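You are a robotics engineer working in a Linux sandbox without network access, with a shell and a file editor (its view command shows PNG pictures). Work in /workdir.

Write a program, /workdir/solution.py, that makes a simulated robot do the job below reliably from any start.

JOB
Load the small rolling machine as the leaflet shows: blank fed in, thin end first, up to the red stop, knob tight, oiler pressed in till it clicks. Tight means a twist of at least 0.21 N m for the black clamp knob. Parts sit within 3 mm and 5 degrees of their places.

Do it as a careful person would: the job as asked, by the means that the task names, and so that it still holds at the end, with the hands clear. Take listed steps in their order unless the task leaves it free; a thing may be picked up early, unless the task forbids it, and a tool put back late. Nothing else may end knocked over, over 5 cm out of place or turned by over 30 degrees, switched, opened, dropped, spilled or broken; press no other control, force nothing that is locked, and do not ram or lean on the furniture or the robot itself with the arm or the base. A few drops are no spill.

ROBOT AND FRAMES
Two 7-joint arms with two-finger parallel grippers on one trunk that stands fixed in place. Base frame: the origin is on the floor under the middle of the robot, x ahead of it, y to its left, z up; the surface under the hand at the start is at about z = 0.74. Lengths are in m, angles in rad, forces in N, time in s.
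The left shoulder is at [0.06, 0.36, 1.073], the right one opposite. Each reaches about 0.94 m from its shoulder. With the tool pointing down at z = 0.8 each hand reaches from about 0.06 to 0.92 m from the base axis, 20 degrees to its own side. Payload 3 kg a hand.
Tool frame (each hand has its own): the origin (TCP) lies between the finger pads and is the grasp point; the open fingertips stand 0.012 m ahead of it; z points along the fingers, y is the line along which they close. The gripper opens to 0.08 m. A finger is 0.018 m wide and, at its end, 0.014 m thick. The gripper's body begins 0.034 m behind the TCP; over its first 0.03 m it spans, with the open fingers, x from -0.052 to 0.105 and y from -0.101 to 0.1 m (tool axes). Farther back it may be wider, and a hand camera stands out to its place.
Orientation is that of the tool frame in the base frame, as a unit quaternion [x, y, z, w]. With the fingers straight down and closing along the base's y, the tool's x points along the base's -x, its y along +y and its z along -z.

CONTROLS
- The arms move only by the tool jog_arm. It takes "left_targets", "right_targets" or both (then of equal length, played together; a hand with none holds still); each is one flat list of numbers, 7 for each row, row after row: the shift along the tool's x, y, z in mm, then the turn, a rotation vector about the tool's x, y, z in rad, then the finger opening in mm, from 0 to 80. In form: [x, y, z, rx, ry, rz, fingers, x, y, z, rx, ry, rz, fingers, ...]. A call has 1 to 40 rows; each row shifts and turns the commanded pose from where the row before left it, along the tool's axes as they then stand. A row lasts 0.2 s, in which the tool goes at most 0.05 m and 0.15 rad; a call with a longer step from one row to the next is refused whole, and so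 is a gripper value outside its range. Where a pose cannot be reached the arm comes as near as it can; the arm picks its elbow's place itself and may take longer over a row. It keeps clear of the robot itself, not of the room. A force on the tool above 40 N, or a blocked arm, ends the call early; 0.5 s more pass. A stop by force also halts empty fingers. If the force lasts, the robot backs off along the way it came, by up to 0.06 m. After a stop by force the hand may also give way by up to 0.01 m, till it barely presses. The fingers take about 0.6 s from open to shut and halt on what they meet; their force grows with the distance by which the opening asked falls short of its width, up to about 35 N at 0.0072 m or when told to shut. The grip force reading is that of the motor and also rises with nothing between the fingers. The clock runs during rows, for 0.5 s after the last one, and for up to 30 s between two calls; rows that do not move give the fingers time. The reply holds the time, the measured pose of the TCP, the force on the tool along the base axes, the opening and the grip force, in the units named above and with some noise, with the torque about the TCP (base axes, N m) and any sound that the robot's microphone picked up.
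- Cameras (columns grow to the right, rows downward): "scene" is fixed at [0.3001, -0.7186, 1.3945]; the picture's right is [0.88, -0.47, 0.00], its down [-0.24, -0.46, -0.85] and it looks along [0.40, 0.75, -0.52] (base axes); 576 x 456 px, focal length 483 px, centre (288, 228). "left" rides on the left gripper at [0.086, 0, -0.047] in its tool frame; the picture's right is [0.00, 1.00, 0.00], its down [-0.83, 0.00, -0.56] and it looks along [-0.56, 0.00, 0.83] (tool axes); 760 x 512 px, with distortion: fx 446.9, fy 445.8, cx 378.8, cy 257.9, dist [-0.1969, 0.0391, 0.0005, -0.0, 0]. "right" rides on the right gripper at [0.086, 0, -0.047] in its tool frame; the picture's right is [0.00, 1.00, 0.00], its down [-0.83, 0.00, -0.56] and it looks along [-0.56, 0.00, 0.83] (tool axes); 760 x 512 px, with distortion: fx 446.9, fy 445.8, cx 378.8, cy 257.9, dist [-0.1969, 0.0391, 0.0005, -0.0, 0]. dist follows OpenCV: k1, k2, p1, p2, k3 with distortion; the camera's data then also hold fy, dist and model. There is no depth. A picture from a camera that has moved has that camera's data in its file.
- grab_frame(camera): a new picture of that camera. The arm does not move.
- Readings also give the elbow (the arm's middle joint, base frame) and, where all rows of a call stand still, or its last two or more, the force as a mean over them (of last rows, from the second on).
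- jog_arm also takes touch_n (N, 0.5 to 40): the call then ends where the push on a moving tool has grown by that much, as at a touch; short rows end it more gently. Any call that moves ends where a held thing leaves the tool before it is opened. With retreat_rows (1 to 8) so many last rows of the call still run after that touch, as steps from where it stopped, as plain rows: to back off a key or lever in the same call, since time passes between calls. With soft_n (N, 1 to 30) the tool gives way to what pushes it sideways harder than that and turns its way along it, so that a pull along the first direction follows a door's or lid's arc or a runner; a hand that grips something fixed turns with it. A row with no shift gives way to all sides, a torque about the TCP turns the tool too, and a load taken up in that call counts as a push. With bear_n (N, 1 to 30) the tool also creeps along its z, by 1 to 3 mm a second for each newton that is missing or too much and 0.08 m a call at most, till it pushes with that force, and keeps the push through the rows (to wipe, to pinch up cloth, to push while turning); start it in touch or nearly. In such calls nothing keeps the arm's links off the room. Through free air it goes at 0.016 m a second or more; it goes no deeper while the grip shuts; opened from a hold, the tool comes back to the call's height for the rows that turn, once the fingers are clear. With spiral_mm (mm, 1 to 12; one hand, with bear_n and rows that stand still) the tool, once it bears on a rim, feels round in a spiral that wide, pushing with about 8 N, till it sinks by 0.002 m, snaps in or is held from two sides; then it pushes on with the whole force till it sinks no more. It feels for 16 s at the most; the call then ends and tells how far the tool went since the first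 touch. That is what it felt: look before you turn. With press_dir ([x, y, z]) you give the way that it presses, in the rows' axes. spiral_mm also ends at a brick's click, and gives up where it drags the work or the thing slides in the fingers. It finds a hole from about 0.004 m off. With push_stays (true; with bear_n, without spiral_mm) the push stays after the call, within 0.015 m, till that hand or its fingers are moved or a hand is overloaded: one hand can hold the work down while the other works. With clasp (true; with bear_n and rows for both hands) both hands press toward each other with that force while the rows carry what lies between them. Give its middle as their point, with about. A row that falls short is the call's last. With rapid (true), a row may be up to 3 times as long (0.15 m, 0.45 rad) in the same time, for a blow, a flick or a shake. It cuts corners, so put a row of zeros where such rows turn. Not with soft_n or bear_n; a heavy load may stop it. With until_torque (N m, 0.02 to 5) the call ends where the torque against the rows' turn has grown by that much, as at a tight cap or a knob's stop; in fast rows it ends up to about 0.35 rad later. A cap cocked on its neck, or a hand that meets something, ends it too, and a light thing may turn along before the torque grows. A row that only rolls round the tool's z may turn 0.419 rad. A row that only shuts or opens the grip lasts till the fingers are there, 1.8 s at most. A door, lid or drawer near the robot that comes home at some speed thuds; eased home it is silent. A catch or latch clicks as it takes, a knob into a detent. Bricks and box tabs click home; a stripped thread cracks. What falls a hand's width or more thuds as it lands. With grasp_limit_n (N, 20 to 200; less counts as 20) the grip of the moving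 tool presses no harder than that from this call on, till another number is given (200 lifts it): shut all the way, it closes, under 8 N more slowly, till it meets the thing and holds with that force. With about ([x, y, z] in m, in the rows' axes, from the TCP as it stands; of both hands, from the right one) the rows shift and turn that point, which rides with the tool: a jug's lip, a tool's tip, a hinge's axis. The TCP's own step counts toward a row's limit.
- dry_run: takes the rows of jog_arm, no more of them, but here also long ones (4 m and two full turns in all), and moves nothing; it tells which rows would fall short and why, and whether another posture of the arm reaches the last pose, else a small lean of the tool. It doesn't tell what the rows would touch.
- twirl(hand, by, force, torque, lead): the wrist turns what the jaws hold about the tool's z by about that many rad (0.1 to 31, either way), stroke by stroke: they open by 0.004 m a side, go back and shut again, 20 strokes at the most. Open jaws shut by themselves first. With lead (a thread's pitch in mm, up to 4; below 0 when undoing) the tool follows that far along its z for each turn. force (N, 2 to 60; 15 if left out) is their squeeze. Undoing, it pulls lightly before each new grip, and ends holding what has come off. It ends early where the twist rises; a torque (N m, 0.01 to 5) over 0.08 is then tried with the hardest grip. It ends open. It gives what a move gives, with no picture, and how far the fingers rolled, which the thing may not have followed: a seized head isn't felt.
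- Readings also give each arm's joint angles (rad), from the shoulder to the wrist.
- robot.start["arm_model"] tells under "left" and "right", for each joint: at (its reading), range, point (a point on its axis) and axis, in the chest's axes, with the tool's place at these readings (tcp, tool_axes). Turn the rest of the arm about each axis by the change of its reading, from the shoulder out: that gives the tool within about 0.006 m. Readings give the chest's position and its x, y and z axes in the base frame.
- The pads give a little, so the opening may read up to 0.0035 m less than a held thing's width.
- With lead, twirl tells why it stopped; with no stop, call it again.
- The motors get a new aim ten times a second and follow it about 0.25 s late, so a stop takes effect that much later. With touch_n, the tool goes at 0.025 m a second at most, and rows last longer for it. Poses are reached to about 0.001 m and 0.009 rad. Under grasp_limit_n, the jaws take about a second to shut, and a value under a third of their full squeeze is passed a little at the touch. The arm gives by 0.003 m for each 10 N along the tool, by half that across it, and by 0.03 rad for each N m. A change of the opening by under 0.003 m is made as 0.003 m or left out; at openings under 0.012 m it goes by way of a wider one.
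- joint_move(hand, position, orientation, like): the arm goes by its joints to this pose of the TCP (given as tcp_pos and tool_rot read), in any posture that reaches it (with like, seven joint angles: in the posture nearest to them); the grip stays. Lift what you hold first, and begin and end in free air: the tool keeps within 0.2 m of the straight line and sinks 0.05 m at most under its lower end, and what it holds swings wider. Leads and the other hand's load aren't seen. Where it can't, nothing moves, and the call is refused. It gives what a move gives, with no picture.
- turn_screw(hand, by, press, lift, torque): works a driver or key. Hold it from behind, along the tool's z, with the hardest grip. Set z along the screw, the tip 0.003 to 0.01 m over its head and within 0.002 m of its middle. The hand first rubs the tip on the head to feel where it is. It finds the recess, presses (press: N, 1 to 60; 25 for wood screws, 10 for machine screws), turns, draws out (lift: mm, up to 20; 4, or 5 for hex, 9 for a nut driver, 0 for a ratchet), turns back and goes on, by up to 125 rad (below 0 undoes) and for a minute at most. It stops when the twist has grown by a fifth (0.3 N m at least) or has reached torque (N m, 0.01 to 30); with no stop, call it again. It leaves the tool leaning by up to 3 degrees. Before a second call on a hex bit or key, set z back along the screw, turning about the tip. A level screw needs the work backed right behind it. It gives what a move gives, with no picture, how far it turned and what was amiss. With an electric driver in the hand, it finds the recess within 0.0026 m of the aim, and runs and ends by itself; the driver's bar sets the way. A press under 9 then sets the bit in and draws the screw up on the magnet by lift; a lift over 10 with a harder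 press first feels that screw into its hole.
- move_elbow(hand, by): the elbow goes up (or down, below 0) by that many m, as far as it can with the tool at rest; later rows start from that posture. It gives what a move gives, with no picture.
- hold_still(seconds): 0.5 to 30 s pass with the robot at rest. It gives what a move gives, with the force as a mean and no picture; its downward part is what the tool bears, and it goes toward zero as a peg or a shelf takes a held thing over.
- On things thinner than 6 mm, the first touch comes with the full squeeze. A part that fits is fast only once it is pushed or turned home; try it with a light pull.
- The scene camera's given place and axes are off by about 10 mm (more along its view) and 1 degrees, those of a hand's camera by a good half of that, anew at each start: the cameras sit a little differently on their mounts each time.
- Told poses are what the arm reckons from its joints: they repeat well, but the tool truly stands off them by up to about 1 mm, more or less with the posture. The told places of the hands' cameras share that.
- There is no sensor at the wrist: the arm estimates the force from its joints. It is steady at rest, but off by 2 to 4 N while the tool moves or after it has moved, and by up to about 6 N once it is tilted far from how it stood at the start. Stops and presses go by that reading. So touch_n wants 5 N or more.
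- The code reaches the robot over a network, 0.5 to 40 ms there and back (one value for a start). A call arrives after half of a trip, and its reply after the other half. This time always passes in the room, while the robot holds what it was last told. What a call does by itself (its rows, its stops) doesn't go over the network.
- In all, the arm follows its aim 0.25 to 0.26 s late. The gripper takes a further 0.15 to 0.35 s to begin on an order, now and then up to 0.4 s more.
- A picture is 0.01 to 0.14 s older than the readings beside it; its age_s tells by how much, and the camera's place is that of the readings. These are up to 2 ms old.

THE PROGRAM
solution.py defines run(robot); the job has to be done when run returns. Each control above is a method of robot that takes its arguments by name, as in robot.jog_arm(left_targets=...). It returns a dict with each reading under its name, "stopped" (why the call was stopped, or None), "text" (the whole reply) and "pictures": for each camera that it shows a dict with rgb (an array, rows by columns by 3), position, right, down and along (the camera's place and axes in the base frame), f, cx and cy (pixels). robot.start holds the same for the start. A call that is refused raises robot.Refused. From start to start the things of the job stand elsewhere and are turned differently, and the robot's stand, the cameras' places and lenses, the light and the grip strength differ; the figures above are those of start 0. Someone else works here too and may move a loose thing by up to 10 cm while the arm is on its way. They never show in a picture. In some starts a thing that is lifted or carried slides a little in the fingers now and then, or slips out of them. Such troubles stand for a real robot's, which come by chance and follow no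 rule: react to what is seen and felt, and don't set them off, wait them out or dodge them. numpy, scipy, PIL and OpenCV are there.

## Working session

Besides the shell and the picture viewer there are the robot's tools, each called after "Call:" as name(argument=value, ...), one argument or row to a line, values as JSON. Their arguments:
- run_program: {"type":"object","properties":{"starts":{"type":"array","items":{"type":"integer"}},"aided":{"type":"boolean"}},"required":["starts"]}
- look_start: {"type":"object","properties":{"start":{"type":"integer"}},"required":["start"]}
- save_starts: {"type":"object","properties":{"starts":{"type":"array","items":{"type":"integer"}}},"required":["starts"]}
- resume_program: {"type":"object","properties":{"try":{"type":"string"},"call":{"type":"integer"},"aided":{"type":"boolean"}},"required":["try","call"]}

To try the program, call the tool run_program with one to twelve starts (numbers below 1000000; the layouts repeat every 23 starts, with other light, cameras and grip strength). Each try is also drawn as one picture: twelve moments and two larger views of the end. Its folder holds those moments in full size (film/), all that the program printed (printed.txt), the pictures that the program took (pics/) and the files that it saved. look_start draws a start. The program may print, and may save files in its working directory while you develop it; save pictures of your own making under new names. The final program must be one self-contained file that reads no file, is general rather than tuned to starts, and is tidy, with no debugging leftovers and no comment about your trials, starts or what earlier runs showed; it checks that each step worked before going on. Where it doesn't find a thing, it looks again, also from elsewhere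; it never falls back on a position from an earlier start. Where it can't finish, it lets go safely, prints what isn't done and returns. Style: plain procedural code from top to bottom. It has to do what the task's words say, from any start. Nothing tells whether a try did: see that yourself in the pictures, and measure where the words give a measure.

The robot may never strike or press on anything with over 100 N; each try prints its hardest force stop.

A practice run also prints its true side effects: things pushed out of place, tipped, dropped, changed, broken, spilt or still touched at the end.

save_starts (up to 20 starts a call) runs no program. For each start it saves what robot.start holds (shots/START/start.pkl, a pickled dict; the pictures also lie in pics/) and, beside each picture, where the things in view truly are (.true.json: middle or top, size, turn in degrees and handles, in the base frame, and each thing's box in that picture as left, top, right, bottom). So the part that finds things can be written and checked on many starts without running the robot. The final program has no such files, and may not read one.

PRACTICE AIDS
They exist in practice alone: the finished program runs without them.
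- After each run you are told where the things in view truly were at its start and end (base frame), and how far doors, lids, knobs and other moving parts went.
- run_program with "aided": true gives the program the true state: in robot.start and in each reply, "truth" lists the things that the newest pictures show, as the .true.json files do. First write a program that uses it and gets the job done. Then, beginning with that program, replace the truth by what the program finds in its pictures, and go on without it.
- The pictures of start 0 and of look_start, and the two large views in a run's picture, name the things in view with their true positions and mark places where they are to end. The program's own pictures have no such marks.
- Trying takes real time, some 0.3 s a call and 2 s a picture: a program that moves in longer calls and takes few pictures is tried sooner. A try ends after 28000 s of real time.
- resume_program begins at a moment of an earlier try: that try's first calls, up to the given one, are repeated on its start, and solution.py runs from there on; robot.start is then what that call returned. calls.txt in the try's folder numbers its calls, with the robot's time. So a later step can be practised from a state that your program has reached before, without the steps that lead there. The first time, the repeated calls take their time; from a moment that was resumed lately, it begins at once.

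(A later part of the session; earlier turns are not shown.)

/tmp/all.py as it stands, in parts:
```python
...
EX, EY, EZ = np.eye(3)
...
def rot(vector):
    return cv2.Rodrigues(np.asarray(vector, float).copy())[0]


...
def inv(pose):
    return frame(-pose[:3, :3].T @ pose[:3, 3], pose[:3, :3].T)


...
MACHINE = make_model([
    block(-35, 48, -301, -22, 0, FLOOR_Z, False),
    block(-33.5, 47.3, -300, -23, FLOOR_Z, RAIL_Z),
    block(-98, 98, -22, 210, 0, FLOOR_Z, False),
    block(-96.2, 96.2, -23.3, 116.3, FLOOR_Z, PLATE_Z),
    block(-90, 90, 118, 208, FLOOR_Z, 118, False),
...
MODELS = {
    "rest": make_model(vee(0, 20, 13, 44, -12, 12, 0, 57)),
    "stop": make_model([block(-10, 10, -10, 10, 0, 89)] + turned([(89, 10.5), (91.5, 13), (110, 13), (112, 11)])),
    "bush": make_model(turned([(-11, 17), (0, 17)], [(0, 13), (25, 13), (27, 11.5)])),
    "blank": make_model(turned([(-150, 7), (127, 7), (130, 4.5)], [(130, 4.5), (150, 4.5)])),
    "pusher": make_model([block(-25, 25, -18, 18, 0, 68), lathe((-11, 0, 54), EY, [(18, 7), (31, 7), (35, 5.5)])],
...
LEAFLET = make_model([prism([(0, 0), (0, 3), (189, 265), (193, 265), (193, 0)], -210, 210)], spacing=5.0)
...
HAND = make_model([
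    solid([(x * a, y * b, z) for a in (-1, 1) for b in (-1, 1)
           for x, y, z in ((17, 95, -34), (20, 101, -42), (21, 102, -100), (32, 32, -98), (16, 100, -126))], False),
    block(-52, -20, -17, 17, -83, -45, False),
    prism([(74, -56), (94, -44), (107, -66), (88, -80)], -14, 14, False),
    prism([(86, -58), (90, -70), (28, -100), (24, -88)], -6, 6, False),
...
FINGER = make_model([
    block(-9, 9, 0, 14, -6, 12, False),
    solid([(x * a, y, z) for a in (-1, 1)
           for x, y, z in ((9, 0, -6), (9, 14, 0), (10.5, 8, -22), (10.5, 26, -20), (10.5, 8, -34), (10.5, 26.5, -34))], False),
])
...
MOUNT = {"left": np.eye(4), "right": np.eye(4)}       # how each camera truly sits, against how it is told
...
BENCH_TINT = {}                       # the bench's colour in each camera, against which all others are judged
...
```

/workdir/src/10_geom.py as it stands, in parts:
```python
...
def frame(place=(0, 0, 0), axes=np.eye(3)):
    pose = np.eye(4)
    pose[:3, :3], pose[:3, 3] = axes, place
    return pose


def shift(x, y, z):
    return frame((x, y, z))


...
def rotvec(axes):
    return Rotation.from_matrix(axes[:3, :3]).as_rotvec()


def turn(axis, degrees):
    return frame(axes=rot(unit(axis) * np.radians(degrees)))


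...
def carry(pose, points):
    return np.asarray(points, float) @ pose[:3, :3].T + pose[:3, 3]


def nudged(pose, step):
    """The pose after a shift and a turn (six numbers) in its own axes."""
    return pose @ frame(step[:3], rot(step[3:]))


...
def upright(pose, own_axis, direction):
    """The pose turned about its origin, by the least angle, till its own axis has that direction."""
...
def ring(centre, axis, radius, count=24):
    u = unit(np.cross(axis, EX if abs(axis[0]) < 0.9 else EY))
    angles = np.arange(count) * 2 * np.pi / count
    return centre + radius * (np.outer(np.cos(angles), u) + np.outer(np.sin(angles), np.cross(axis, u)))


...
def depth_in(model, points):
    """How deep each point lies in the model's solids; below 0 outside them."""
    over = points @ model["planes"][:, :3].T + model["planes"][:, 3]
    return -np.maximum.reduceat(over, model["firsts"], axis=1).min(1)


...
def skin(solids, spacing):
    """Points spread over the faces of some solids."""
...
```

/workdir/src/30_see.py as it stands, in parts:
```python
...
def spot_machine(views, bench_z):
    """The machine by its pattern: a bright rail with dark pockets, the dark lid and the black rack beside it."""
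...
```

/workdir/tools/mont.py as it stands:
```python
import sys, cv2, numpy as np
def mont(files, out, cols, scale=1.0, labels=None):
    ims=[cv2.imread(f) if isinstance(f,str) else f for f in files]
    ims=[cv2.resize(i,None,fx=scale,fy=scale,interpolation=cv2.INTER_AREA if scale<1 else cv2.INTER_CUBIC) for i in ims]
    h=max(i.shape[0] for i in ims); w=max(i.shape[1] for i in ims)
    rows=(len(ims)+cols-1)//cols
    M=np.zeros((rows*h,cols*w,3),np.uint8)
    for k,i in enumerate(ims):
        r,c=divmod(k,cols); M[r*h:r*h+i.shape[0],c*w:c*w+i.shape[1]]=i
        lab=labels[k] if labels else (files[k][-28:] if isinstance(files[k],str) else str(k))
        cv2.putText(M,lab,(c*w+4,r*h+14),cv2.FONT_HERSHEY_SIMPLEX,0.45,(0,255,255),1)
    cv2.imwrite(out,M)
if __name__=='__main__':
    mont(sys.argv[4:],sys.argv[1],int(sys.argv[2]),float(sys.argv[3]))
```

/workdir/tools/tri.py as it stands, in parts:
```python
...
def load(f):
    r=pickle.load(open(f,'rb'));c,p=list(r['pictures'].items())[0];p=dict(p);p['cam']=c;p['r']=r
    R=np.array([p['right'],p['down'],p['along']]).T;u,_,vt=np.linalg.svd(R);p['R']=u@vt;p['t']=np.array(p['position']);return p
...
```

View /workdir/view/o.png

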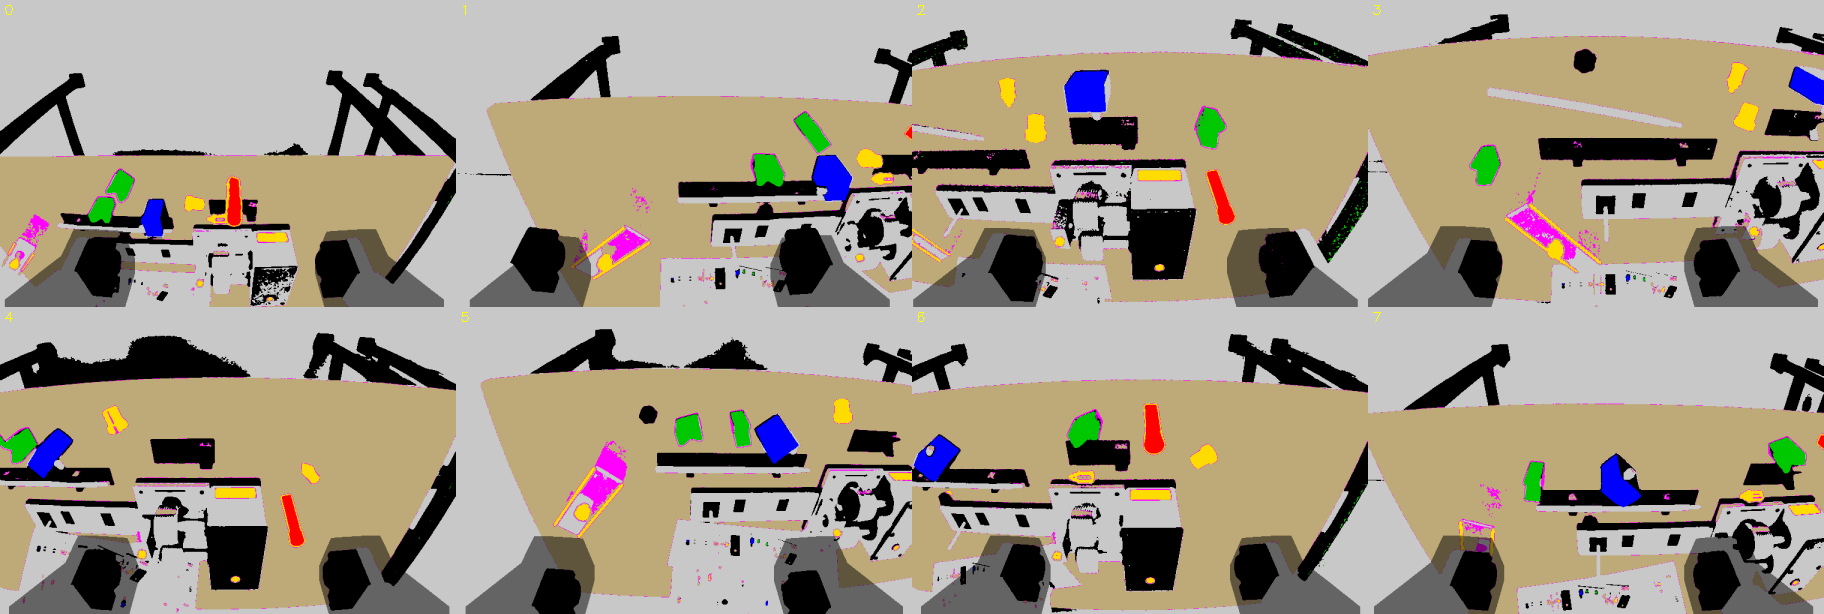

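View /workdir/start0/pics/000_scene.png

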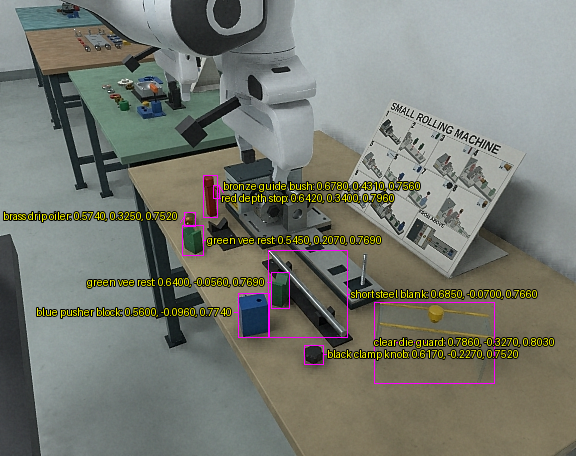

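```bash
cd /workdir && ls runs/004_start19 runs/005_start19 view; cat shots/0/pics/000_scene.true.json | head -60; python -c "
import pickle;d=pickle.load(open('shots/0/start.pkl','rb'));print(d.keys());print(d['arm_model']['left']);print(d['text'][:1500])"
```

```text
runs/004_start19:
calls.txt
film
film.png
l2.pkl
l3.pkl
l4.pkl
l5.pkl
l6.pkl
l7.pkl
l8.pkl
pics
printed.txt
r2.pkl
r3.pkl
r5.pkl
r6.pkl
r7.pkl
r8.pkl
solution.py

runs/005_start19:
a0.pkl
a1.pkl
a2.pkl
a3.pkl
a4.pkl
b0.pkl
b1.pkl
b2.pkl
b3.pkl
b4.pkl
b5.pkl
b6.pkl
calls.txt
film
film.png
h0.pkl
h1.pkl
h2.pkl
h3.pkl
h4.pkl
h5.pkl
pics
printed.txt
solution.py

view:
a.png
h.png
l.png
l002.png
l004.png
m.png
m2.png
o.png
r.png
{"time_s": 0.0, "things": [{"name": "green vee rest", "centre": [0.545, 0.207, 0.769], "size": [0.024, 0.04, 0.057], "yaw": -159.0, "tilt": 0, "foot_top_z": [0.74, 0.797], "box": [182, 225, 203, 255]}, {"name": "green vee rest", "centre": [0.64, -0.056, 0.769], "size": [0.024, 0.04, 0.057], "yaw": -49.0, "tilt": 0, "foot_top_z": [0.74, 0.797], "box": [271, 272, 289, 308]}, {"name": "red depth stop", "centre": [0.642, 0.34, 0.796], "size": [0.026, 0.026, 0.112], "yaw": -84.0, "tilt": 0, "foot_top_z": [0.74, 0.852], "box": [203, 175, 217, 217]}, {"name": "bronze guide bush", "centre": [0.678, 0.431, 0.756], "size": [0.038, 0.034, 0.034], "yaw": 61.0, "tilt": 9, "foot_top_z": [0.736, 0.775], "box": [213, 185, 219, 198]}, {"name": "short steel blank", "centre": [0.685, -0.07, 0.766], "size": [0.3, 0.014, 0.014], "yaw": -90.0, "tilt": 0, "foot_top_z": [0.759, 0.773], "box": [268, 250, 347, 337]}, {"name": "blue pusher block", "centre": [0.56, -0.096, 0.774], "size": [0.053, 0.05, 0.068], "yaw": -103.0, "tilt": 0, "foot_top_z": [0.74, 0.808], "box": [238, 293, 269, 337]}, {"name": "clear die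 guard", "centre": [0.786, -0.327, 0.803], "size": [0.056, 0.178, 0.126], "yaw": -129.0, "tilt": 0, "foot_top_z": [0.74, 0.866], "box": [374, 302, 494, 383]}, {"name": "black clamp knob", "centre": [0.617, -0.227, 0.752], "size": [0.033, 0.033, 0.024], "yaw": -140.0, "tilt": 0, "foot_top_z": [0.74, 0.764], "box": [304, 345, 323, 364]}, {"name": "brass drip oiler", "centre": [0.574, 0.325, 0.752], "size": [0.024, 0.024, 0.046], "yaw": -116.0, "tilt": 90, "foot_top_z": [0.74, 0.764], "box": [184, 212, 195, 226]}]}dict_keys(['stopped', 'text', 't', 'left_tcp_pos', 'left_tool_rot', 'left_force', 'left_torque', 'left_grip_width', 'left_grip_force', 'left_joint angles', 'left_elbow', 'right_tcp_pos', 'right_tool_rot', 'right_force', 'right_torque', 'right_grip_width', 'right_grip_force', 'right_joint angles', 'right_elbow', 'chest position', 'chest axes', 'pictures', 'arm_model'])
{'at': [0.03857, -0.0733, 0.03508, 2.10731, 0.00279, 1.10706, 0.07243], 'range': [[-2.86234, 2.86234], [-1.72788, 1.72788], [-2.86234, 2.86234], [0.10472, 3.03687], [-2.86234, 2.86234], [-0.57596, 3.12414], [-3.64774, 2.07694]], 'point': [[0.06, 0.36, 0.0], [0.06, 0.36, 0.0], [0.0369, 0.3609, 0.3152], [0.1189, 0.3548, 0.3212], [0.4983, 0.3271, 0.2234], [0.4983, 0.3271, 0.2234], [0.5861, 0.3207, 0.1164]], 'axis': [[0.0, 0.0, -1.0], [0.0386, 0.9993, 0.0], [0.0732, -0.0028, -0.9973], [0.0736, 0.9973, 0.0026], [-0.8922, 0.0647, 0.4469], [0.0724, 0.9974, 0.0001], [-0.0005, 0.0, 1.0]], 'slides': [False, False, False, False, False, False, False], 'tcp': [0.5862, 0.3207, 0.0164], 'tool_axes': [[-1.0, 0.0, -0.0005], [0.0, 1.0, 0.0], [0.0005, 0.0, -1.0]]}
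t: 0.0
left_tcp_pos: [0.5862, 0.3208, 1.0893]
left_tool_rot: [0.0, 1.0, 0.0, 0.0]
left_force: [0.0, 0.0, 0.0]
left_torque: [0.0, 0.0, 0.0]
left_grip_width: 0.08
left_grip_force: 0.1
left_joint angles: [0.038, -0.073, 0.035, 2.107, 0.003, 1.107, 0.073]
left_elbow: [0.119, 0.3551, 1.3939]
right_tcp_pos: [0.5441, -0.1944, 1.1188]
right_tool_rot: [0.001, 1.0, -0.005, -0.002]
right_force: [0.0, 0.0, 0.0]
right_torque: [0.0, 0.0, 0.0]
right_grip_width: 0.08
right_grip_force: 0.1
right_joint angles: [0.223, -0.138, 0.105, 2.103, 0.009, 1.182, 0.325]
right_elbow: [0.095, -0.343, 1.3971]
chest position: [0.0, -0.0, 1.073]
chest axes: [[1.0, 0.0, 0.0], [0.0, 1.0, 0.0], [0.0, 0.0, 1.0]]
```

```bash
cd /workdir && ls runs/005_start19/pics | head -50; python tools/mont.py view/m.png 3 0.8 $(ls runs/005_start19/pics/*.png | sed -n '4,12p'); cat runs/005_start19/printed.txt | tail -20
```

```text
000_left.json
000_left.png
000_right.json
000_right.png
000_scene.json
000_scene.png
007_right.json
007_right.png
013_right.json
013_right.png
019_right.json
019_right.png
024_right.json
024_right.png
030_right.json
030_right.png
059_left.json
059_left.png
065_left.json
065_left.png
071_left.json
071_left.png
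077_left.json
077_left.png
083_left.json
083_left.png
089_left.json
089_left.png
095_left.json
095_left.png
100_right.json
100_right.png
103_right.json
103_right.png
106_right.json
106_right.png
108_right.json
108_right.png
112_right.json
112_right.png
113_left.json
113_left.png
goto left [0.6774 0.3756 0.8738] err [-0.  -0.2  0. ] [-0.21  0.11 -0.29] None []
b4 margin 0.164
goto left [0.6774 0.3754 0.97  ] err [-0.1  0.3  0.3] [ 0.02  0.11 -0.01] None []
goto left [0.7204 0.4186 0.97  ] err [ 0.2 -0.6 -0.7] [ 0.22 -0.2  -0.07] None []
goto left [0.7204 0.4186 0.8738] err [-0.3 -0.9  0.4] [-0.2   0.09 -0.  ] None []
b5 margin 0.301
goto left [0.7201 0.4177 0.97  ] err [-0.2 -0.1  0. ] [ 0.11 -0.03  0.09] None []
goto left [0.5612 0.3315 0.97  ] err [0.5 0.8 0. ] [-0.07  0.13  0.41] None []
goto left [0.5612 0.3315 0.8195] err [ 0.1 -0.3  0.2] [ 0.12 -0.19 -0.08] None []
b6 margin 0.3
goto left [0.5613 0.3312 0.97  ] err [-0.1 -0.3 -1. ] [ 0.1   0.06 -0.1 ] None []
goto left [0.6329 0.17   0.97  ] err [0.1 0.8 1.2] [-0.21  0.05  0.29] None []
goto left [0.6329 0.17   0.9011] err [ 0.1 -1.4 -0.6] [-0.08 -0.31 -0.51] None []
goto left [0.55 0.3  1.05] err [0.5 0.2 1.2] [0.34 0.34 0.  ] None []
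goto left [0.52 0.1  1.  ] err [0.7 1.3 0.4] [ 0.   -0.23  0.23] None []
goto right [ 0.5    -0.1528  1.1047] err [ 0.5 -0.1 -1.2] [-0.17  0.18  0.  ] None []
goto left [0.52 0.1  1.  ] err [-0.5 -1.   0.8] [-0.32 -0.16 -0.16] None []
goto left [0.52 0.1  1.  ] err [-0.3 -0.9  0.8] [ 0.16  0.16 -0.16] None []
goto left [0.52 0.1  1.  ] err [-0.5 -0.7  0.2] [-0.11 -0.04  0.65] None []
goto left [0.52 0.06 1.03] err [-0.2 -0.8  1.5] [ 0.24  0.08 -0.16] None []
```

View /workdir/view/m.png

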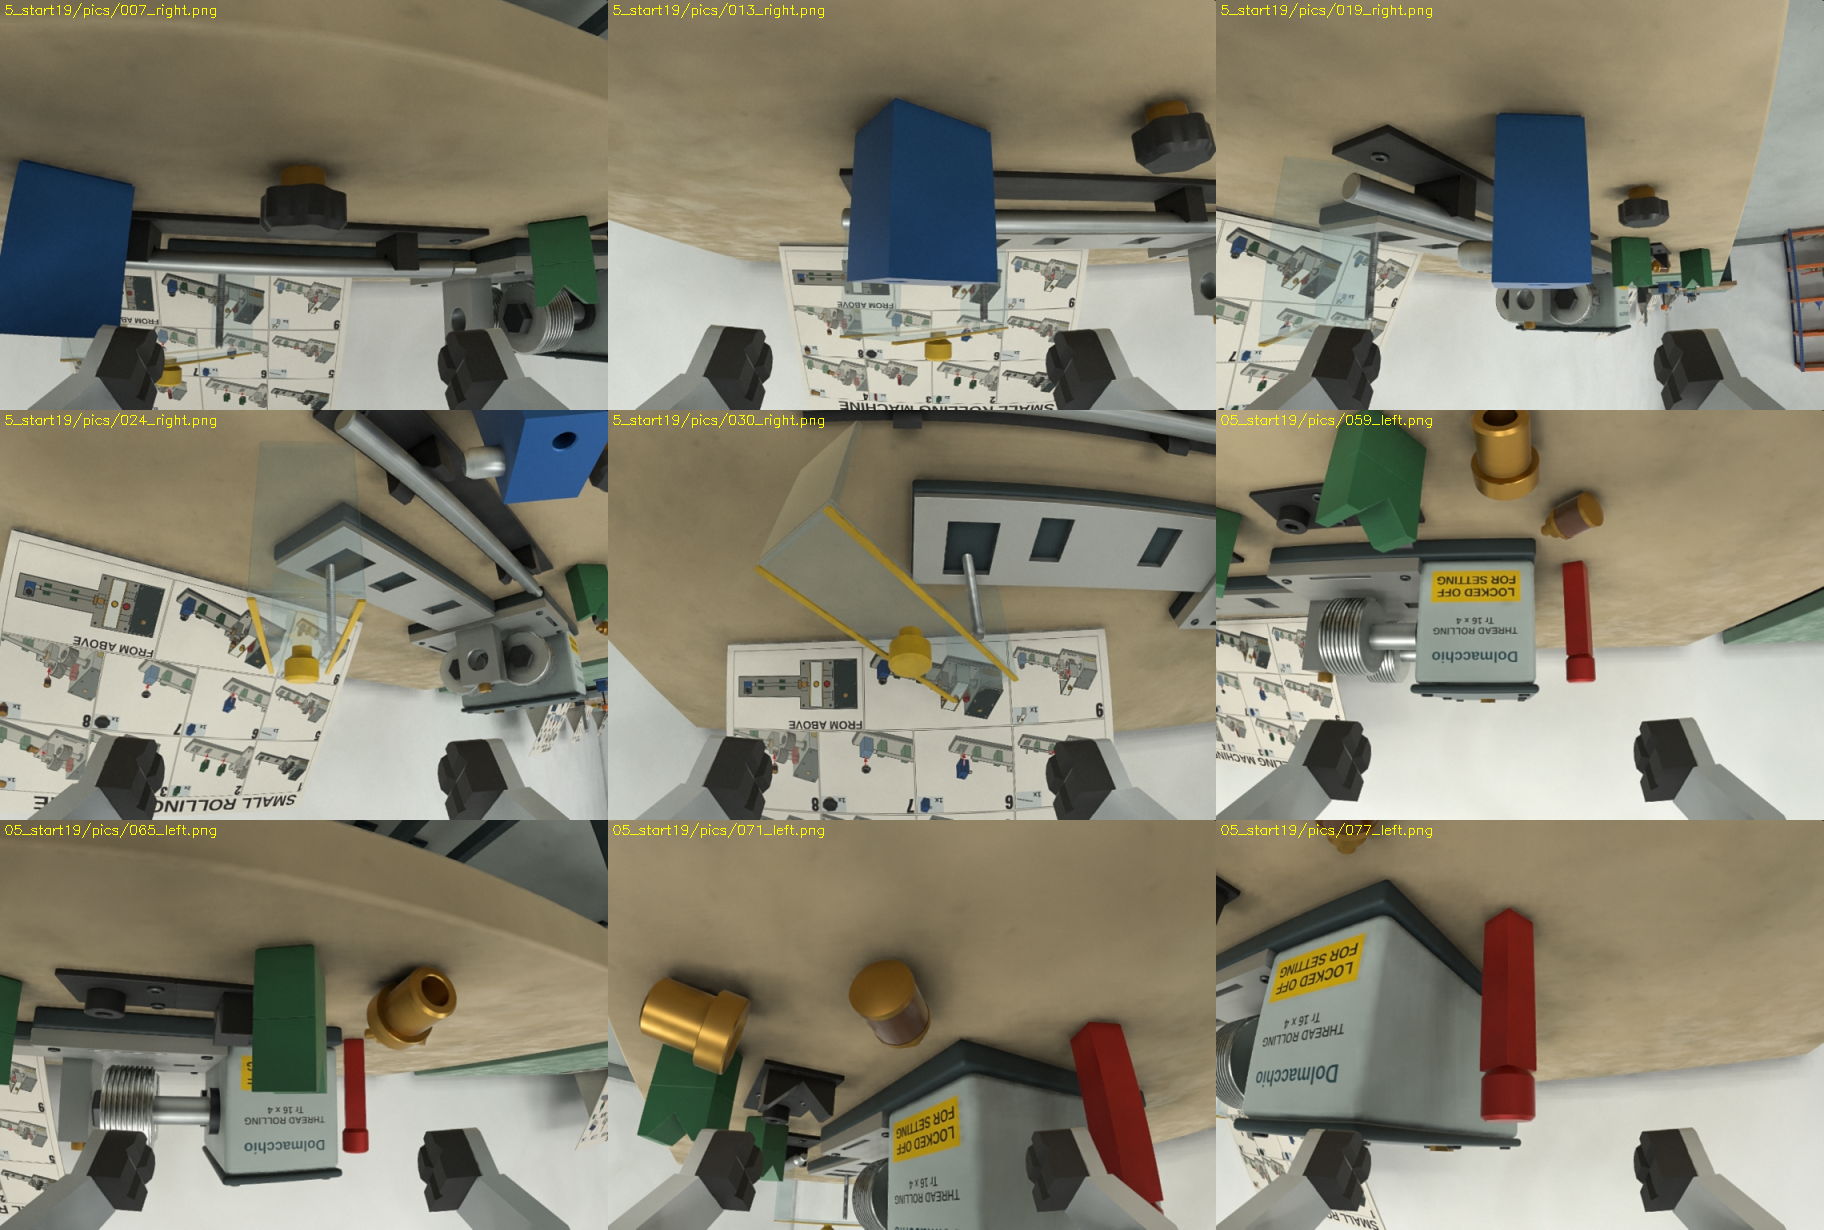

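```bash
cd /workdir && python tools/mont.py view/m.png 3 0.8 $(ls runs/004_start19/pics/*.png | sed -n '4,15p')
```

```text
(no output)
```

View /workdir/view/m.png

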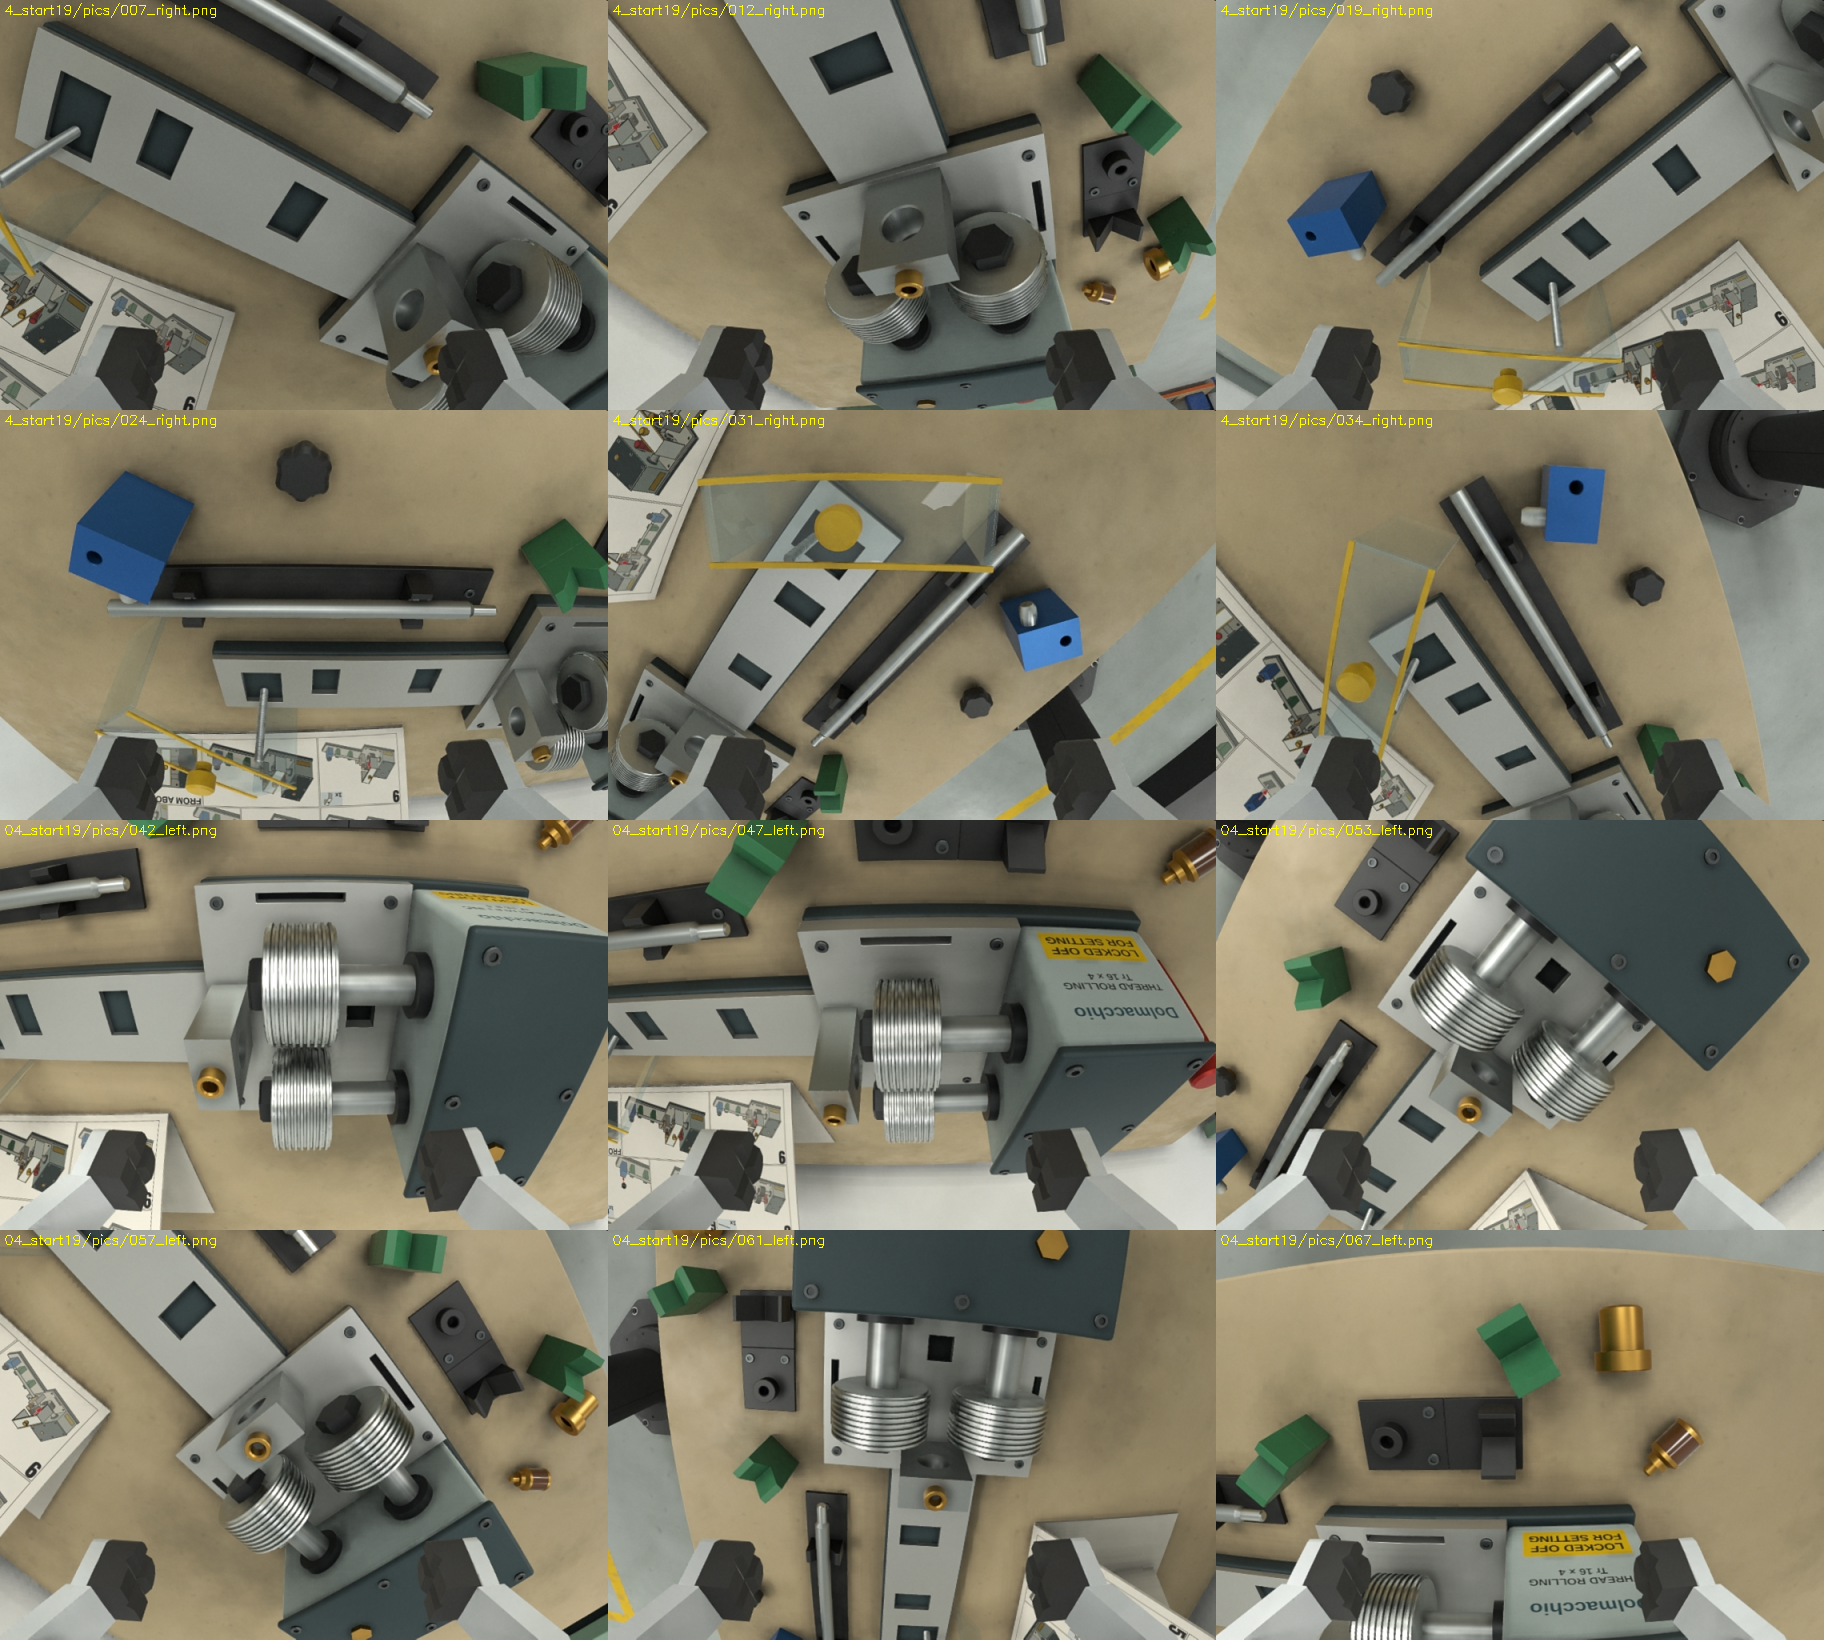

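```bash
cd /workdir && cat > src/40_room.py <<'EOF'

# ---------------------------------------------------------------- what is known of the room

SCENE = {"bench": 740.0, "machine": None, "leaflet": None}
PARTS = {}                            # the pose of each loose part, by its name
HELD = {}                             # for a hand that holds a part: its name and its pose in the tool's frame
MAP_CORNER, MAP_SIZE = np.array([250.0, -900.0]), (950, 1700)
GAPS = np.array([1, 2, 3, 5, 8, 12, 20])
TRAVEL_Z = 140.0                      # what travels stays this high, above any loose part


def kind(name):
    return name.split()[-1]


def model_of(name):
    return MODELS[kind(name)]


def surroundings(*left_out):
    """The things that may hide something or stand in the way, each as its model and its pose."""
    fixed = [(m, SCENE[key]) for m, key in ((MACHINE, "machine"), (LEAFLET, "leaflet")) if SCENE[key] is not None]
    return fixed + [(model_of(name), pose) for name, pose in PARTS.items() if name not in left_out]


def height_map(things):
    """For each mm of the bench, how high these things stand on it."""
    heights = np.zeros(MAP_SIZE, np.float32)
    for model, pose in things:
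        for part in model["solids"]:
            corners = carry(pose, part["corners"]) - (*MAP_CORNER, SCENE["bench"])
            low = np.floor(corners[:, :2].min(0)).astype(int).clip(0, MAP_SIZE)
            high = (np.ceil(corners[:, :2].max(0)).astype(int) + 1).clip(0, MAP_SIZE)
            x, y = np.ogrid[low[0]:high[0], low[1]:high[1]]
            top = np.full(high - low, np.inf)
            for a, b, c, d in ConvexHull(corners).equations:
                if c > 1e-3:
                    top = np.minimum(top, (0.3 * np.hypot(a, b) - d - a * x - b * y) / c)
            for a, b, d in ConvexHull(corners[:, :2]).equations:
                top[a * x + b * y + d > 0.3] = 0
            patch = heights[low[0]:high[0], low[1]:high[1]]
            patch[:] = np.maximum(patch, top)
    return heights


def widened(heights, gap):
    return cv2.dilate(heights, cv2.getStructuringElement(cv2.MORPH_ELLIPSE, (2 * gap + 1,) * 2))


def obstacle_map(*left_out):
    """The height map, widened by each of the gaps."""
    layers = [height_map(surroundings(*left_out))]
    for step in np.diff(np.r_[0, GAPS]):
        layers.append(widened(layers[-1], int(step)))
    return np.dstack(layers[1:])


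def height_at(heights, points):
    cell = np.round(points[..., :2] - MAP_CORNER).astype(int).clip(0, np.array(MAP_SIZE) - 1)
    return heights[cell[..., 0], cell[..., 1]] + SCENE["bench"]


def carry_all(poses, points):
    return points @ poses[:, :3, :3].transpose(0, 2, 1) + poses[:, None, :3, 3]


def gap_of(obstacles, points, headroom):
    """For each set of points, the widest of the gaps that they keep; headroom is the share of it kept from above."""
    spare = (points[..., 2:] - height_at(obstacles, points)).min(-2)
    return np.where(spare >= np.maximum(GAPS * headroom, 0.8), GAPS, 0).max(-1)


# ---------------------------------------------------------------- what the arms can reach

SHOULDER = {}
ROLL_MIDDLE, ROLL_SWING = {"left": 45.0, "right": -45.0}, 164.0
UPPER_ARM, FOREARM, WRIST_OFFSET, WRIST_BACK = 326.6, 392.8, 88.0, 207.0
DOWN = np.diag([-1.0, 1.0, -1.0, 1.0])
HAND_SKIN, FINGER_SKIN = skin(HAND["solids"], 9.0), skin(FINGER["solids"], 4.0)
HAND_SKIN = HAND_SKIN[depth_in(HAND, HAND_SKIN) < 1]
WRIST_SKIN = np.vstack([ring(-EZ * 66 * np.cos(a), EZ, 66 * np.sin(a), n) for a, n in ((0, 1), (0.5, 8), (1, 14), (1.5, 18))])


def posture(hand, tools):
    """For each tool pose: the reach to spare, the wrist's roll and its bend to spare, and its two joints."""
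    z = tools[:, :3, 2]
    back = tools[:, :3, 3] - WRIST_BACK * z
    along = ((back - SHOULDER[hand]) * z).sum(1)
    across = back - SHOULDER[hand] - along[:, None] * z
    radius = np.linalg.norm(across, axis=1)
    out = across / radius[:, None]
    stretch = np.hypot(along, radius - WRIST_OFFSET)
    roll = np.degrees(np.arctan2((out * tools[:, :3, 1]).sum(1), -(out * tools[:, :3, 0]).sum(1)))
    corner = np.arccos(((FOREARM ** 2 + stretch ** 2 - UPPER_ARM ** 2) / (2 * FOREARM * stretch)).clip(-1, 1))
    return {"reach": np.minimum(UPPER_ARM + FOREARM - stretch, stretch - 220),
            "roll": (roll - ROLL_MIDDLE[hand] + 180) % 360 - 180,
            "bend": np.degrees(np.arctan2(radius - WRIST_OFFSET, along) - corner) + 21,
            "joints": np.stack([back, back - WRIST_OFFSET * out], 1)}


def strain(hand, tools):
    """A cost for each tool pose that grows toward the arm's limits and is endless beyond them."""
    arm = posture(hand, tools)
    spare = np.array([arm["reach"] - 4, ROLL_SWING - 14 - np.abs(arm["roll"]), arm["bend"] - 4])
    cost = (3 * np.exp(-spare.clip(0) / np.array([[14], [14], [8]]))).sum(0)
    return np.where((spare > 0).all(0), cost, np.inf)


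def finger_points(opening):
    one = FINGER_SKIN + EY * opening / 2
    return np.vstack([one, one * (1, -1, 1)])


def body_points(hand, tools):
    wrist = posture(hand, tools)["joints"][:, :, None] + WRIST_SKIN
    return np.concatenate([carry_all(tools, HAND_SKIN), wrist.reshape(len(tools), -1, 3)], 1)


def lean_and_yaw(tool):
    """A tool's turn, split into a turn about the vertical and then a lean."""
    level = upright(tool, EZ, -EZ)[:3, :3]
    return rotvec(tool[:3, :3] @ level.T), np.arctan2(-level[0, 1], level[1, 1])


def sweep(hand, start, end):
    """Poses along the straight way between two; the hand turns the way round that its wrist allows."""
    (lean0, yaw0), (lean1, yaw1) = lean_and_yaw(start), lean_and_yaw(end)
    ways = []
    for swing in (yaw1 - yaw0 + np.pi) % (2 * np.pi) - np.pi + np.array([0, -2 * np.pi, 2 * np.pi]):
        count = int(max(np.linalg.norm(end[:3, 3] - start[:3, 3]) / 42, np.hypot(swing, np.linalg.norm(lean1 - lean0)) / 0.13)) + 1
        ways.append(np.array([frame(start[:3, 3] * (1 - s) + end[:3, 3] * s,
                                    rot(lean0 * (1 - s) + lean1 * s) @ rot(EZ * (yaw0 + swing * s)) @ DOWN[:3, :3])
                              for s in np.linspace(0, 1, count + 1)]))
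        if np.abs(np.diff(posture(hand, ways[-1])["roll"])).max() < 180:
            return ways[-1]
    return ways[0]


def line(start, end, stride=42.0, swing=0.13):
    """Poses in even steps from one pose to another, without the first."""
    way, spin = end[:3, 3] - start[:3, 3], rotvec(end[:3, :3] @ start[:3, :3].T)
    count = int(max(np.linalg.norm(way) / stride, np.linalg.norm(spin) / swing)) + 1
    return [frame(start[:3, 3] + way * s, rot(spin * s) @ start[:3, :3]) for s in np.arange(1, count + 1) / count]
EOF
cat > src/50_move.py <<'EOF'

# ---------------------------------------------------------------- moving and looking

LINK = {}                             # the robot and its newest readings
JAWS = {"left": 80.0, "right": 80.0}  # the opening last asked of each hand
OTHER = {"left": "right", "right": "left"}


class Trouble(Exception):
    """A step did not go as it should."""


def order(control, **arguments):
    try:
        LINK["reply"] = getattr(LINK["robot"], control)(**arguments)
    except LINK["robot"].Refused as refusal:
        raise Trouble(f"{control} was refused: {refusal}")
    return LINK["reply"]


def reading(hand, name):
    return np.array(LINK["reply"][f"{hand}_{name}"], float)


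def tool_pose(hand):
    return frame(reading(hand, "tcp_pos") * 1000, Rotation.from_quat(reading(hand, "tool_rot")).as_matrix())


def width(hand):
    return float(reading(hand, "grip_width")) * 1000


def follow(hand, poses, still=0, **options):
    """Leads the tool through the poses, and tells why it was stopped, if it was."""
    steps = [inv(a) @ b for a, b in zip([tool_pose(hand)] + list(poses), poses)] + [np.eye(4)] * still
    rows = np.array([[*step[:3, 3], *rotvec(step), JAWS[hand]] for step in steps])
    for first in range(0, len(rows), 40):
        if order("jog_arm", **{f"{hand}_targets": rows[first:first + 40].ravel().tolist()}, **options)["stopped"]:
            break
    return LINK["reply"]["stopped"]


def set_jaws(hand, opening):
    JAWS[hand] = float(np.clip(opening, 0, 80))
    follow(hand, [], still=2)


def miss(a, b):
    """How far two poses lie apart, in mm and in degrees."""
    return np.linalg.norm(a[:3, 3] - b[:3, 3]), np.degrees(np.linalg.norm(rotvec(inv(a) @ b)))


def move(hand, poses, still=0):
    """A move through free air, which has to arrive."""
    stopped = follow(hand, poses, still)
    distance, angle = miss(tool_pose(hand), poses[-1])
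    if stopped or distance > 12 or angle > 5:
        raise Trouble(f"the {hand} hand did not arrive ({stopped or 'out of reach'})")


def load_points(hand):
    """Points on the fingers and on what they hold, in the tool's frame."""
    points = finger_points(max(width(hand), JAWS[hand]))
    if hand in HELD:
        name, in_hand = HELD[hand]
        points = np.vstack([points, carry(in_hand, skin(model_of(name)["solids"], 8.0))])
    return points


def route(hand, start, end):
    """The way from one pose to another: straight up, across above everything, and straight down."""
    across = sweep(hand, start, end)
    points = np.concatenate([body_points(hand, across), carry_all(across, load_points(hand))], 1)
    floor = height_at(obstacle_map(*HELD.get(hand, ())[:1])[..., -1], points) + 15
    lift = (np.maximum(floor, SCENE["bench"] + TRAVEL_Z) - points[..., 2]).max(1)
    across[:, 2, 3] = np.maximum(across[:, 2, 3], (across[:, 2, 3] + lift).max())
    across = sweep(hand, across[0], across[-1])
    return line(start, across[0]) + list(across[1:]) + line(across[-1], end)


def parking(hand):
    return shift(SHOULDER[hand][0] + 330, SHOULDER[hand][1] * 1.3, SCENE["bench"] + 330) @ DOWN


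def park(hand):
    if miss(tool_pose(hand), parking(hand))[0] > 30:
        move(hand, route(hand, tool_pose(hand), parking(hand)))


def travel(hand, target):
    park(OTHER[hand])
    move(hand, route(hand, tool_pose(hand), target), still=1)


def snap(hand):
    picture = LINK["robot"].grab_frame(camera=hand)["pictures"][hand]
    return make_view(hand, picture, tool_pose(hand), width(hand))


CAMERA_IN_TOOL = shift(86, 0, -47) @ turn(EY, -34.2) @ turn(EZ, 90)


def viewpoints(target, azimuths, elevations, distance):
    """Tool poses whose camera looks at the target along each of these azimuths, down by each of these elevations."""
    return np.array([frame(target) @ turn(EZ, a) @ turn(EY, 90 + e) @ turn(EZ, 90) @ shift(0, 0, -distance)
                     @ inv(CAMERA_IN_TOOL) for a, e in zip(azimuths, elevations)])


def look_at(hand, target, azimuth, elevation, distance):
    """A picture of the target, from as near to the wished side as the arm gets."""
    sideways, up = (g.ravel() for g in np.meshgrid(np.arange(-90, 91, 10), np.arange(-30, 21, 5)))
    tools = viewpoints(target, azimuth + sideways, elevation + up, distance)
    cost = strain(hand, tools) + (sideways / 25) ** 2 + (up / 10) ** 2
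    points = np.concatenate([body_points(hand, tools), carry_all(tools, load_points(hand))], 1)
    floor = np.maximum(height_at(obstacle_map()[..., -1], points) + 15, SCENE["bench"] + TRAVEL_Z)
    cost[(points[..., 2] < floor).any(1)] = np.inf
    if np.isinf(cost.min()):
        return []
    travel(hand, tools[cost.argmin()])
    return [snap(hand)]


# For each hand: the point of the machine's frame to look at, the azimuth, the elevation and the distance.
SURVEY = {"right": [((-60, -330, 0), -60, 62, 400), ((-80, -320, 0), 0, 66, 400), ((-40, -220, 0), 75, 55, 390),
                    ((-10, -140, 20), 35, 78, 330), ((0, -100, 40), 5, 42, 300)],
          "left": [((-60, 180, 0), 55, 62, 400), ((-90, 170, 0), 0, 66, 400), ((-60, 110, 0), -75, 58, 400),
                   ((-20, -30, 20), -35, 78, 330), ((0, -60, 40), -5, 42, 300)]}


def survey():
    views = []
    for hand, looks in SURVEY.items():
        for point, *side in looks:
            views += look_at(hand, carry(SCENE["machine"], point), *side)
    return views


def connect(robot):
    """Takes in the robot's stand; gives the pictures of the start."""
    LINK.update(robot=robot, reply=robot.start)
    chest = frame(np.array(robot.start["chest position"]) * 1000, np.array(robot.start["chest axes"], float).T)
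    for hand in JAWS:
        SHOULDER[hand] = carry(chest, np.array(robot.start["arm_model"][hand]["point"][1]) * 1000)
    return [make_view(hand, robot.start["pictures"][hand], tool_pose(hand), width(hand)) for hand in JAWS]
EOF
cat > tools/build.sh <<'EOF'
#!/bin/bash
# usage: build.sh [dev hook files...]  -> solution.py
cd /workdir; cat src/*.py "$@" > solution.py; python -c "import ast;ast.parse(open('solution.py').read())" && wc -l solution.py
EOF
chmod +x tools/build.sh
cat > dev/hook_log.py <<'EOF'


import pickle as _pk, time as _tm
np.set_printoptions(suppress=True, precision=2, linewidth=200)
_N = [0]
_make_view = make_view
def make_view(hand, picture, tool, opening):
    v = _make_view(hand, picture, tool, opening)
    v["n"] = _N[0]
    pic = dict(picture); pic["rgb"] = cv2.imencode(".png", np.asarray(picture["rgb"]))[1]
    _pk.dump(dict(hand=hand, picture=pic, tool=tool, opening=opening, MOUNT=MOUNT, SCENE=SCENE, PARTS=PARTS, HELD=HELD, BENCH_TINT=BENCH_TINT, t=LINK["reply"]["t"]), open("v%03d.pkl" % _N[0], "wb"))
    print("   [view %d %s]" % (_N[0], hand))
    _N[0] += 1
    return v
EOF
cat > dev/hook_survey.py <<'EOF'


def run(robot):
    t = _tm.time()
    views = connect(robot)
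    score, SCENE["machine"] = spot_machine(views, SCENE["bench"])
    print(score, SCENE["machine"][:3, 3], SHOULDER)
    views = survey()
    print(len(views), LINK["reply"]["t"], _tm.time() - t)
EOF
tools/build.sh dev/hook_log.py dev/hook_survey.py
cat >> tools/lib.py <<'EOF'
def load_view(f,state=False):
    d=pickle.load(open(f,'rb'));p=dict(d['picture']);p['rgb']=cv2.imdecode(p['rgb'],1)
    if state:
        for k in ('MOUNT','SCENE','PARTS','HELD','BENCH_TINT'): globals()[k].clear();globals()[k].update(d[k])
    return make_view(d['hand'],p,d['tool'],d['opening'])
SHOULDER.update(left=np.array([60,360,1073.]),right=np.array([60,-360,1073.]))
class Fake:
    "kinematic stand-in for offline path tests"
    class Refused(Exception): pass
    def __init__(s,n):
        s.start=pickle.load(open(f'/workdir/shots/{n}/start.pkl','rb'));s.r=dict(s.start);s.rows=0;s.log=[]
    def jog_arm(s,**k):
        for h in('left','right'):
            if h+'_targets' not in k: continue
            P=frame(np.array(s.r[h+'_tcp_pos'])*1000,Rotation.from_quat(s.r[h+'_tool_rot']).as_matrix())
            for r in np.reshape(k[h+'_targets'],(-1,7)):
                assert np.linalg.norm(r[:3])<=50 and np.linalg.norm(r[3:6])<=0.15,r
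                P=nudged(P,r[:6]);s.rows+=1;a=posture(h,P[None]);s.log.append((a['reach'][0],abs(a['roll'][0]),a['bend'][0]))
            s.r[h+'_tcp_pos']=P[:3,3]/1000;s.r[h+'_tool_rot']=Rotation.from_matrix(P[:3,:3]).as_quat();s.r[h+'_grip_width']=r[6]/1000
        return dict(s.r)
    def grab_frame(s,camera): return s.start
EOF
cat > /tmp/t.py <<'EOF'
exec(open('/workdir/tools/lib.py').read())
print(len(HAND_SKIN),len(FINGER_SKIN),CAMERA_IN_TOOL)
for n in (0,3,4,1):
    t=time.time();f=Fake(n);vs=connect(f);sc,SCENE['machine']=spot_machine(vs,740.)
    vs=survey();L=np.array(f.log)
    print(n,len(vs),f.rows,L.min(0),L.max(0),time.time()-t)
    for v in vs:
        c=v['tool']@CAMERA_IN_TOOL;print('  ',v['hand'],v['tool'][:3,3],'az %.0f el %.0f'%(np.degrees(np.arctan2(c[1,2],c[0,2])),-np.degrees(np.arcsin(c[2,2]))))
EOF
python /tmp/t.py
```

```text
829 solution.py
1376 301 [[  0.    -0.83  -0.56  86.  ]
 [  1.     0.     0.     0.  ]
 [  0.    -0.56   0.83 -47.  ]
 [  0.     0.     0.     1.  ]]
0 10 130 [29.54  0.63 67.34] [246.58 117.47 117.96] 3.5332653522491455
   right [ 662.99 -107.75 1037.17] az -50 el 62
   right [ 625.62 -180.   1043.93] az -0 el 66
   right [ 716.53 -212.38 1013.67] az 75 el 55
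   right [724.34 -40.37 996.62] az 35 el 63
   right [664.27  28.83 955.61] az 5 el 42
   left [ 670.42  232.05 1037.17] az 55 el 62
   left [ 615.62  310.   1043.93] az 0 el 66
   left [ 698.91  373.48 1028.95] az -75 el 58
   left [ 731.46  138.39 1001.86] az -35 el 68
   left [664.27  91.17 955.61] az -5 el 42
3 10 138 [ 8.83  1.22 60.85] [247.44 127.64 118.55] 3.9456076622009277
   right [ 662.32 -433.02 1037.17] az -60 el 62
   right [ 609.62 -516.   1043.93] az 0 el 66
   right [ 700.53 -548.38 1013.67] az 75 el 55
   right [ 742.88 -352.19 1005.25] az 35 el 73
   right [ 648.27 -307.17  955.61] az 5 el 42
   left [ 640.08  -91.92 1037.17] az 45 el 62
   left [ 599.62  -26.   1043.93] az -0 el 66
   left [ 682.91   37.48 1028.95] az -75 el 58
   left [ 665.56 -162.67  980.81] az -35 el 53
   left [ 637.84 -218.98  943.77] az -15 el 37
4 10 133 [25.55  0.4  71.11] [248.84 116.28 113.13] 3.940462589263916
   right [ 710.99 -103.75 1037.17] az -50 el 62
   right [ 673.62 -176.   1043.93] az -0 el 66
   right [ 764.53 -208.38 1013.67] az 75 el 55
   right [755.67 -48.05 989.59] az 35 el 58
   right [712.27  32.83 955.61] az 5 el 42
   left [ 718.42  236.05 1037.17] az 55 el 62
   left [ 663.62  314.   1043.93] az 0 el 66
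   left [ 746.91  377.48 1028.95] az -75 el 58
   left [762.34 154.37 996.62] az -35 el 63
   left [712.27  95.17 955.61] az -5 el 42
1 10 138 [35.68  0.12 68.54] [248.72 115.16 110.32] 3.323383092880249
   right [ 710.32 -241.02 1037.17] az -60 el 62
   right [ 657.62 -324.   1043.93] az 0 el 66
   right [ 748.53 -356.38 1013.67] az 75 el 55
   right [ 756.34 -184.37  996.62] az 35 el 63
   right [ 696.27 -115.17  955.61] az 5 el 42
   left [ 688.08  100.08 1037.17] az 45 el 62
   left [ 647.62  166.   1043.93] az -0 el 66
   left [ 730.91  229.48 1028.95] az -75 el 58
   left [729.67  18.05 989.59] az -35 el 58
   left [696.27 -52.83 955.61] az -5 el 42
```

```bash
cd /workdir && ls src dev tools && wc -l solution.py && tail -12 solution.py
```

```text
dev:
base0.py
hook_log.py
hook_survey.py

src:
10_geom.py
20_models.py
30_see.py
40_room.py
50_move.py

tools:
build.sh
cal19.pkl
dims.py
lib.py
mont.py
parts19.pkl
pk.py
tri.py
829 solution.py
    print("   [view %d %s]" % (_N[0], hand))
    _N[0] += 1
    return v


def run(robot):
    t = _tm.time()
    views = connect(robot)
    score, SCENE["machine"] = spot_machine(views, SCENE["bench"])
    print(score, SCENE["machine"][:3, 3], SHOULDER)
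    views = survey()
    print(len(views), LINK["reply"]["t"], _tm.time() - t)
```

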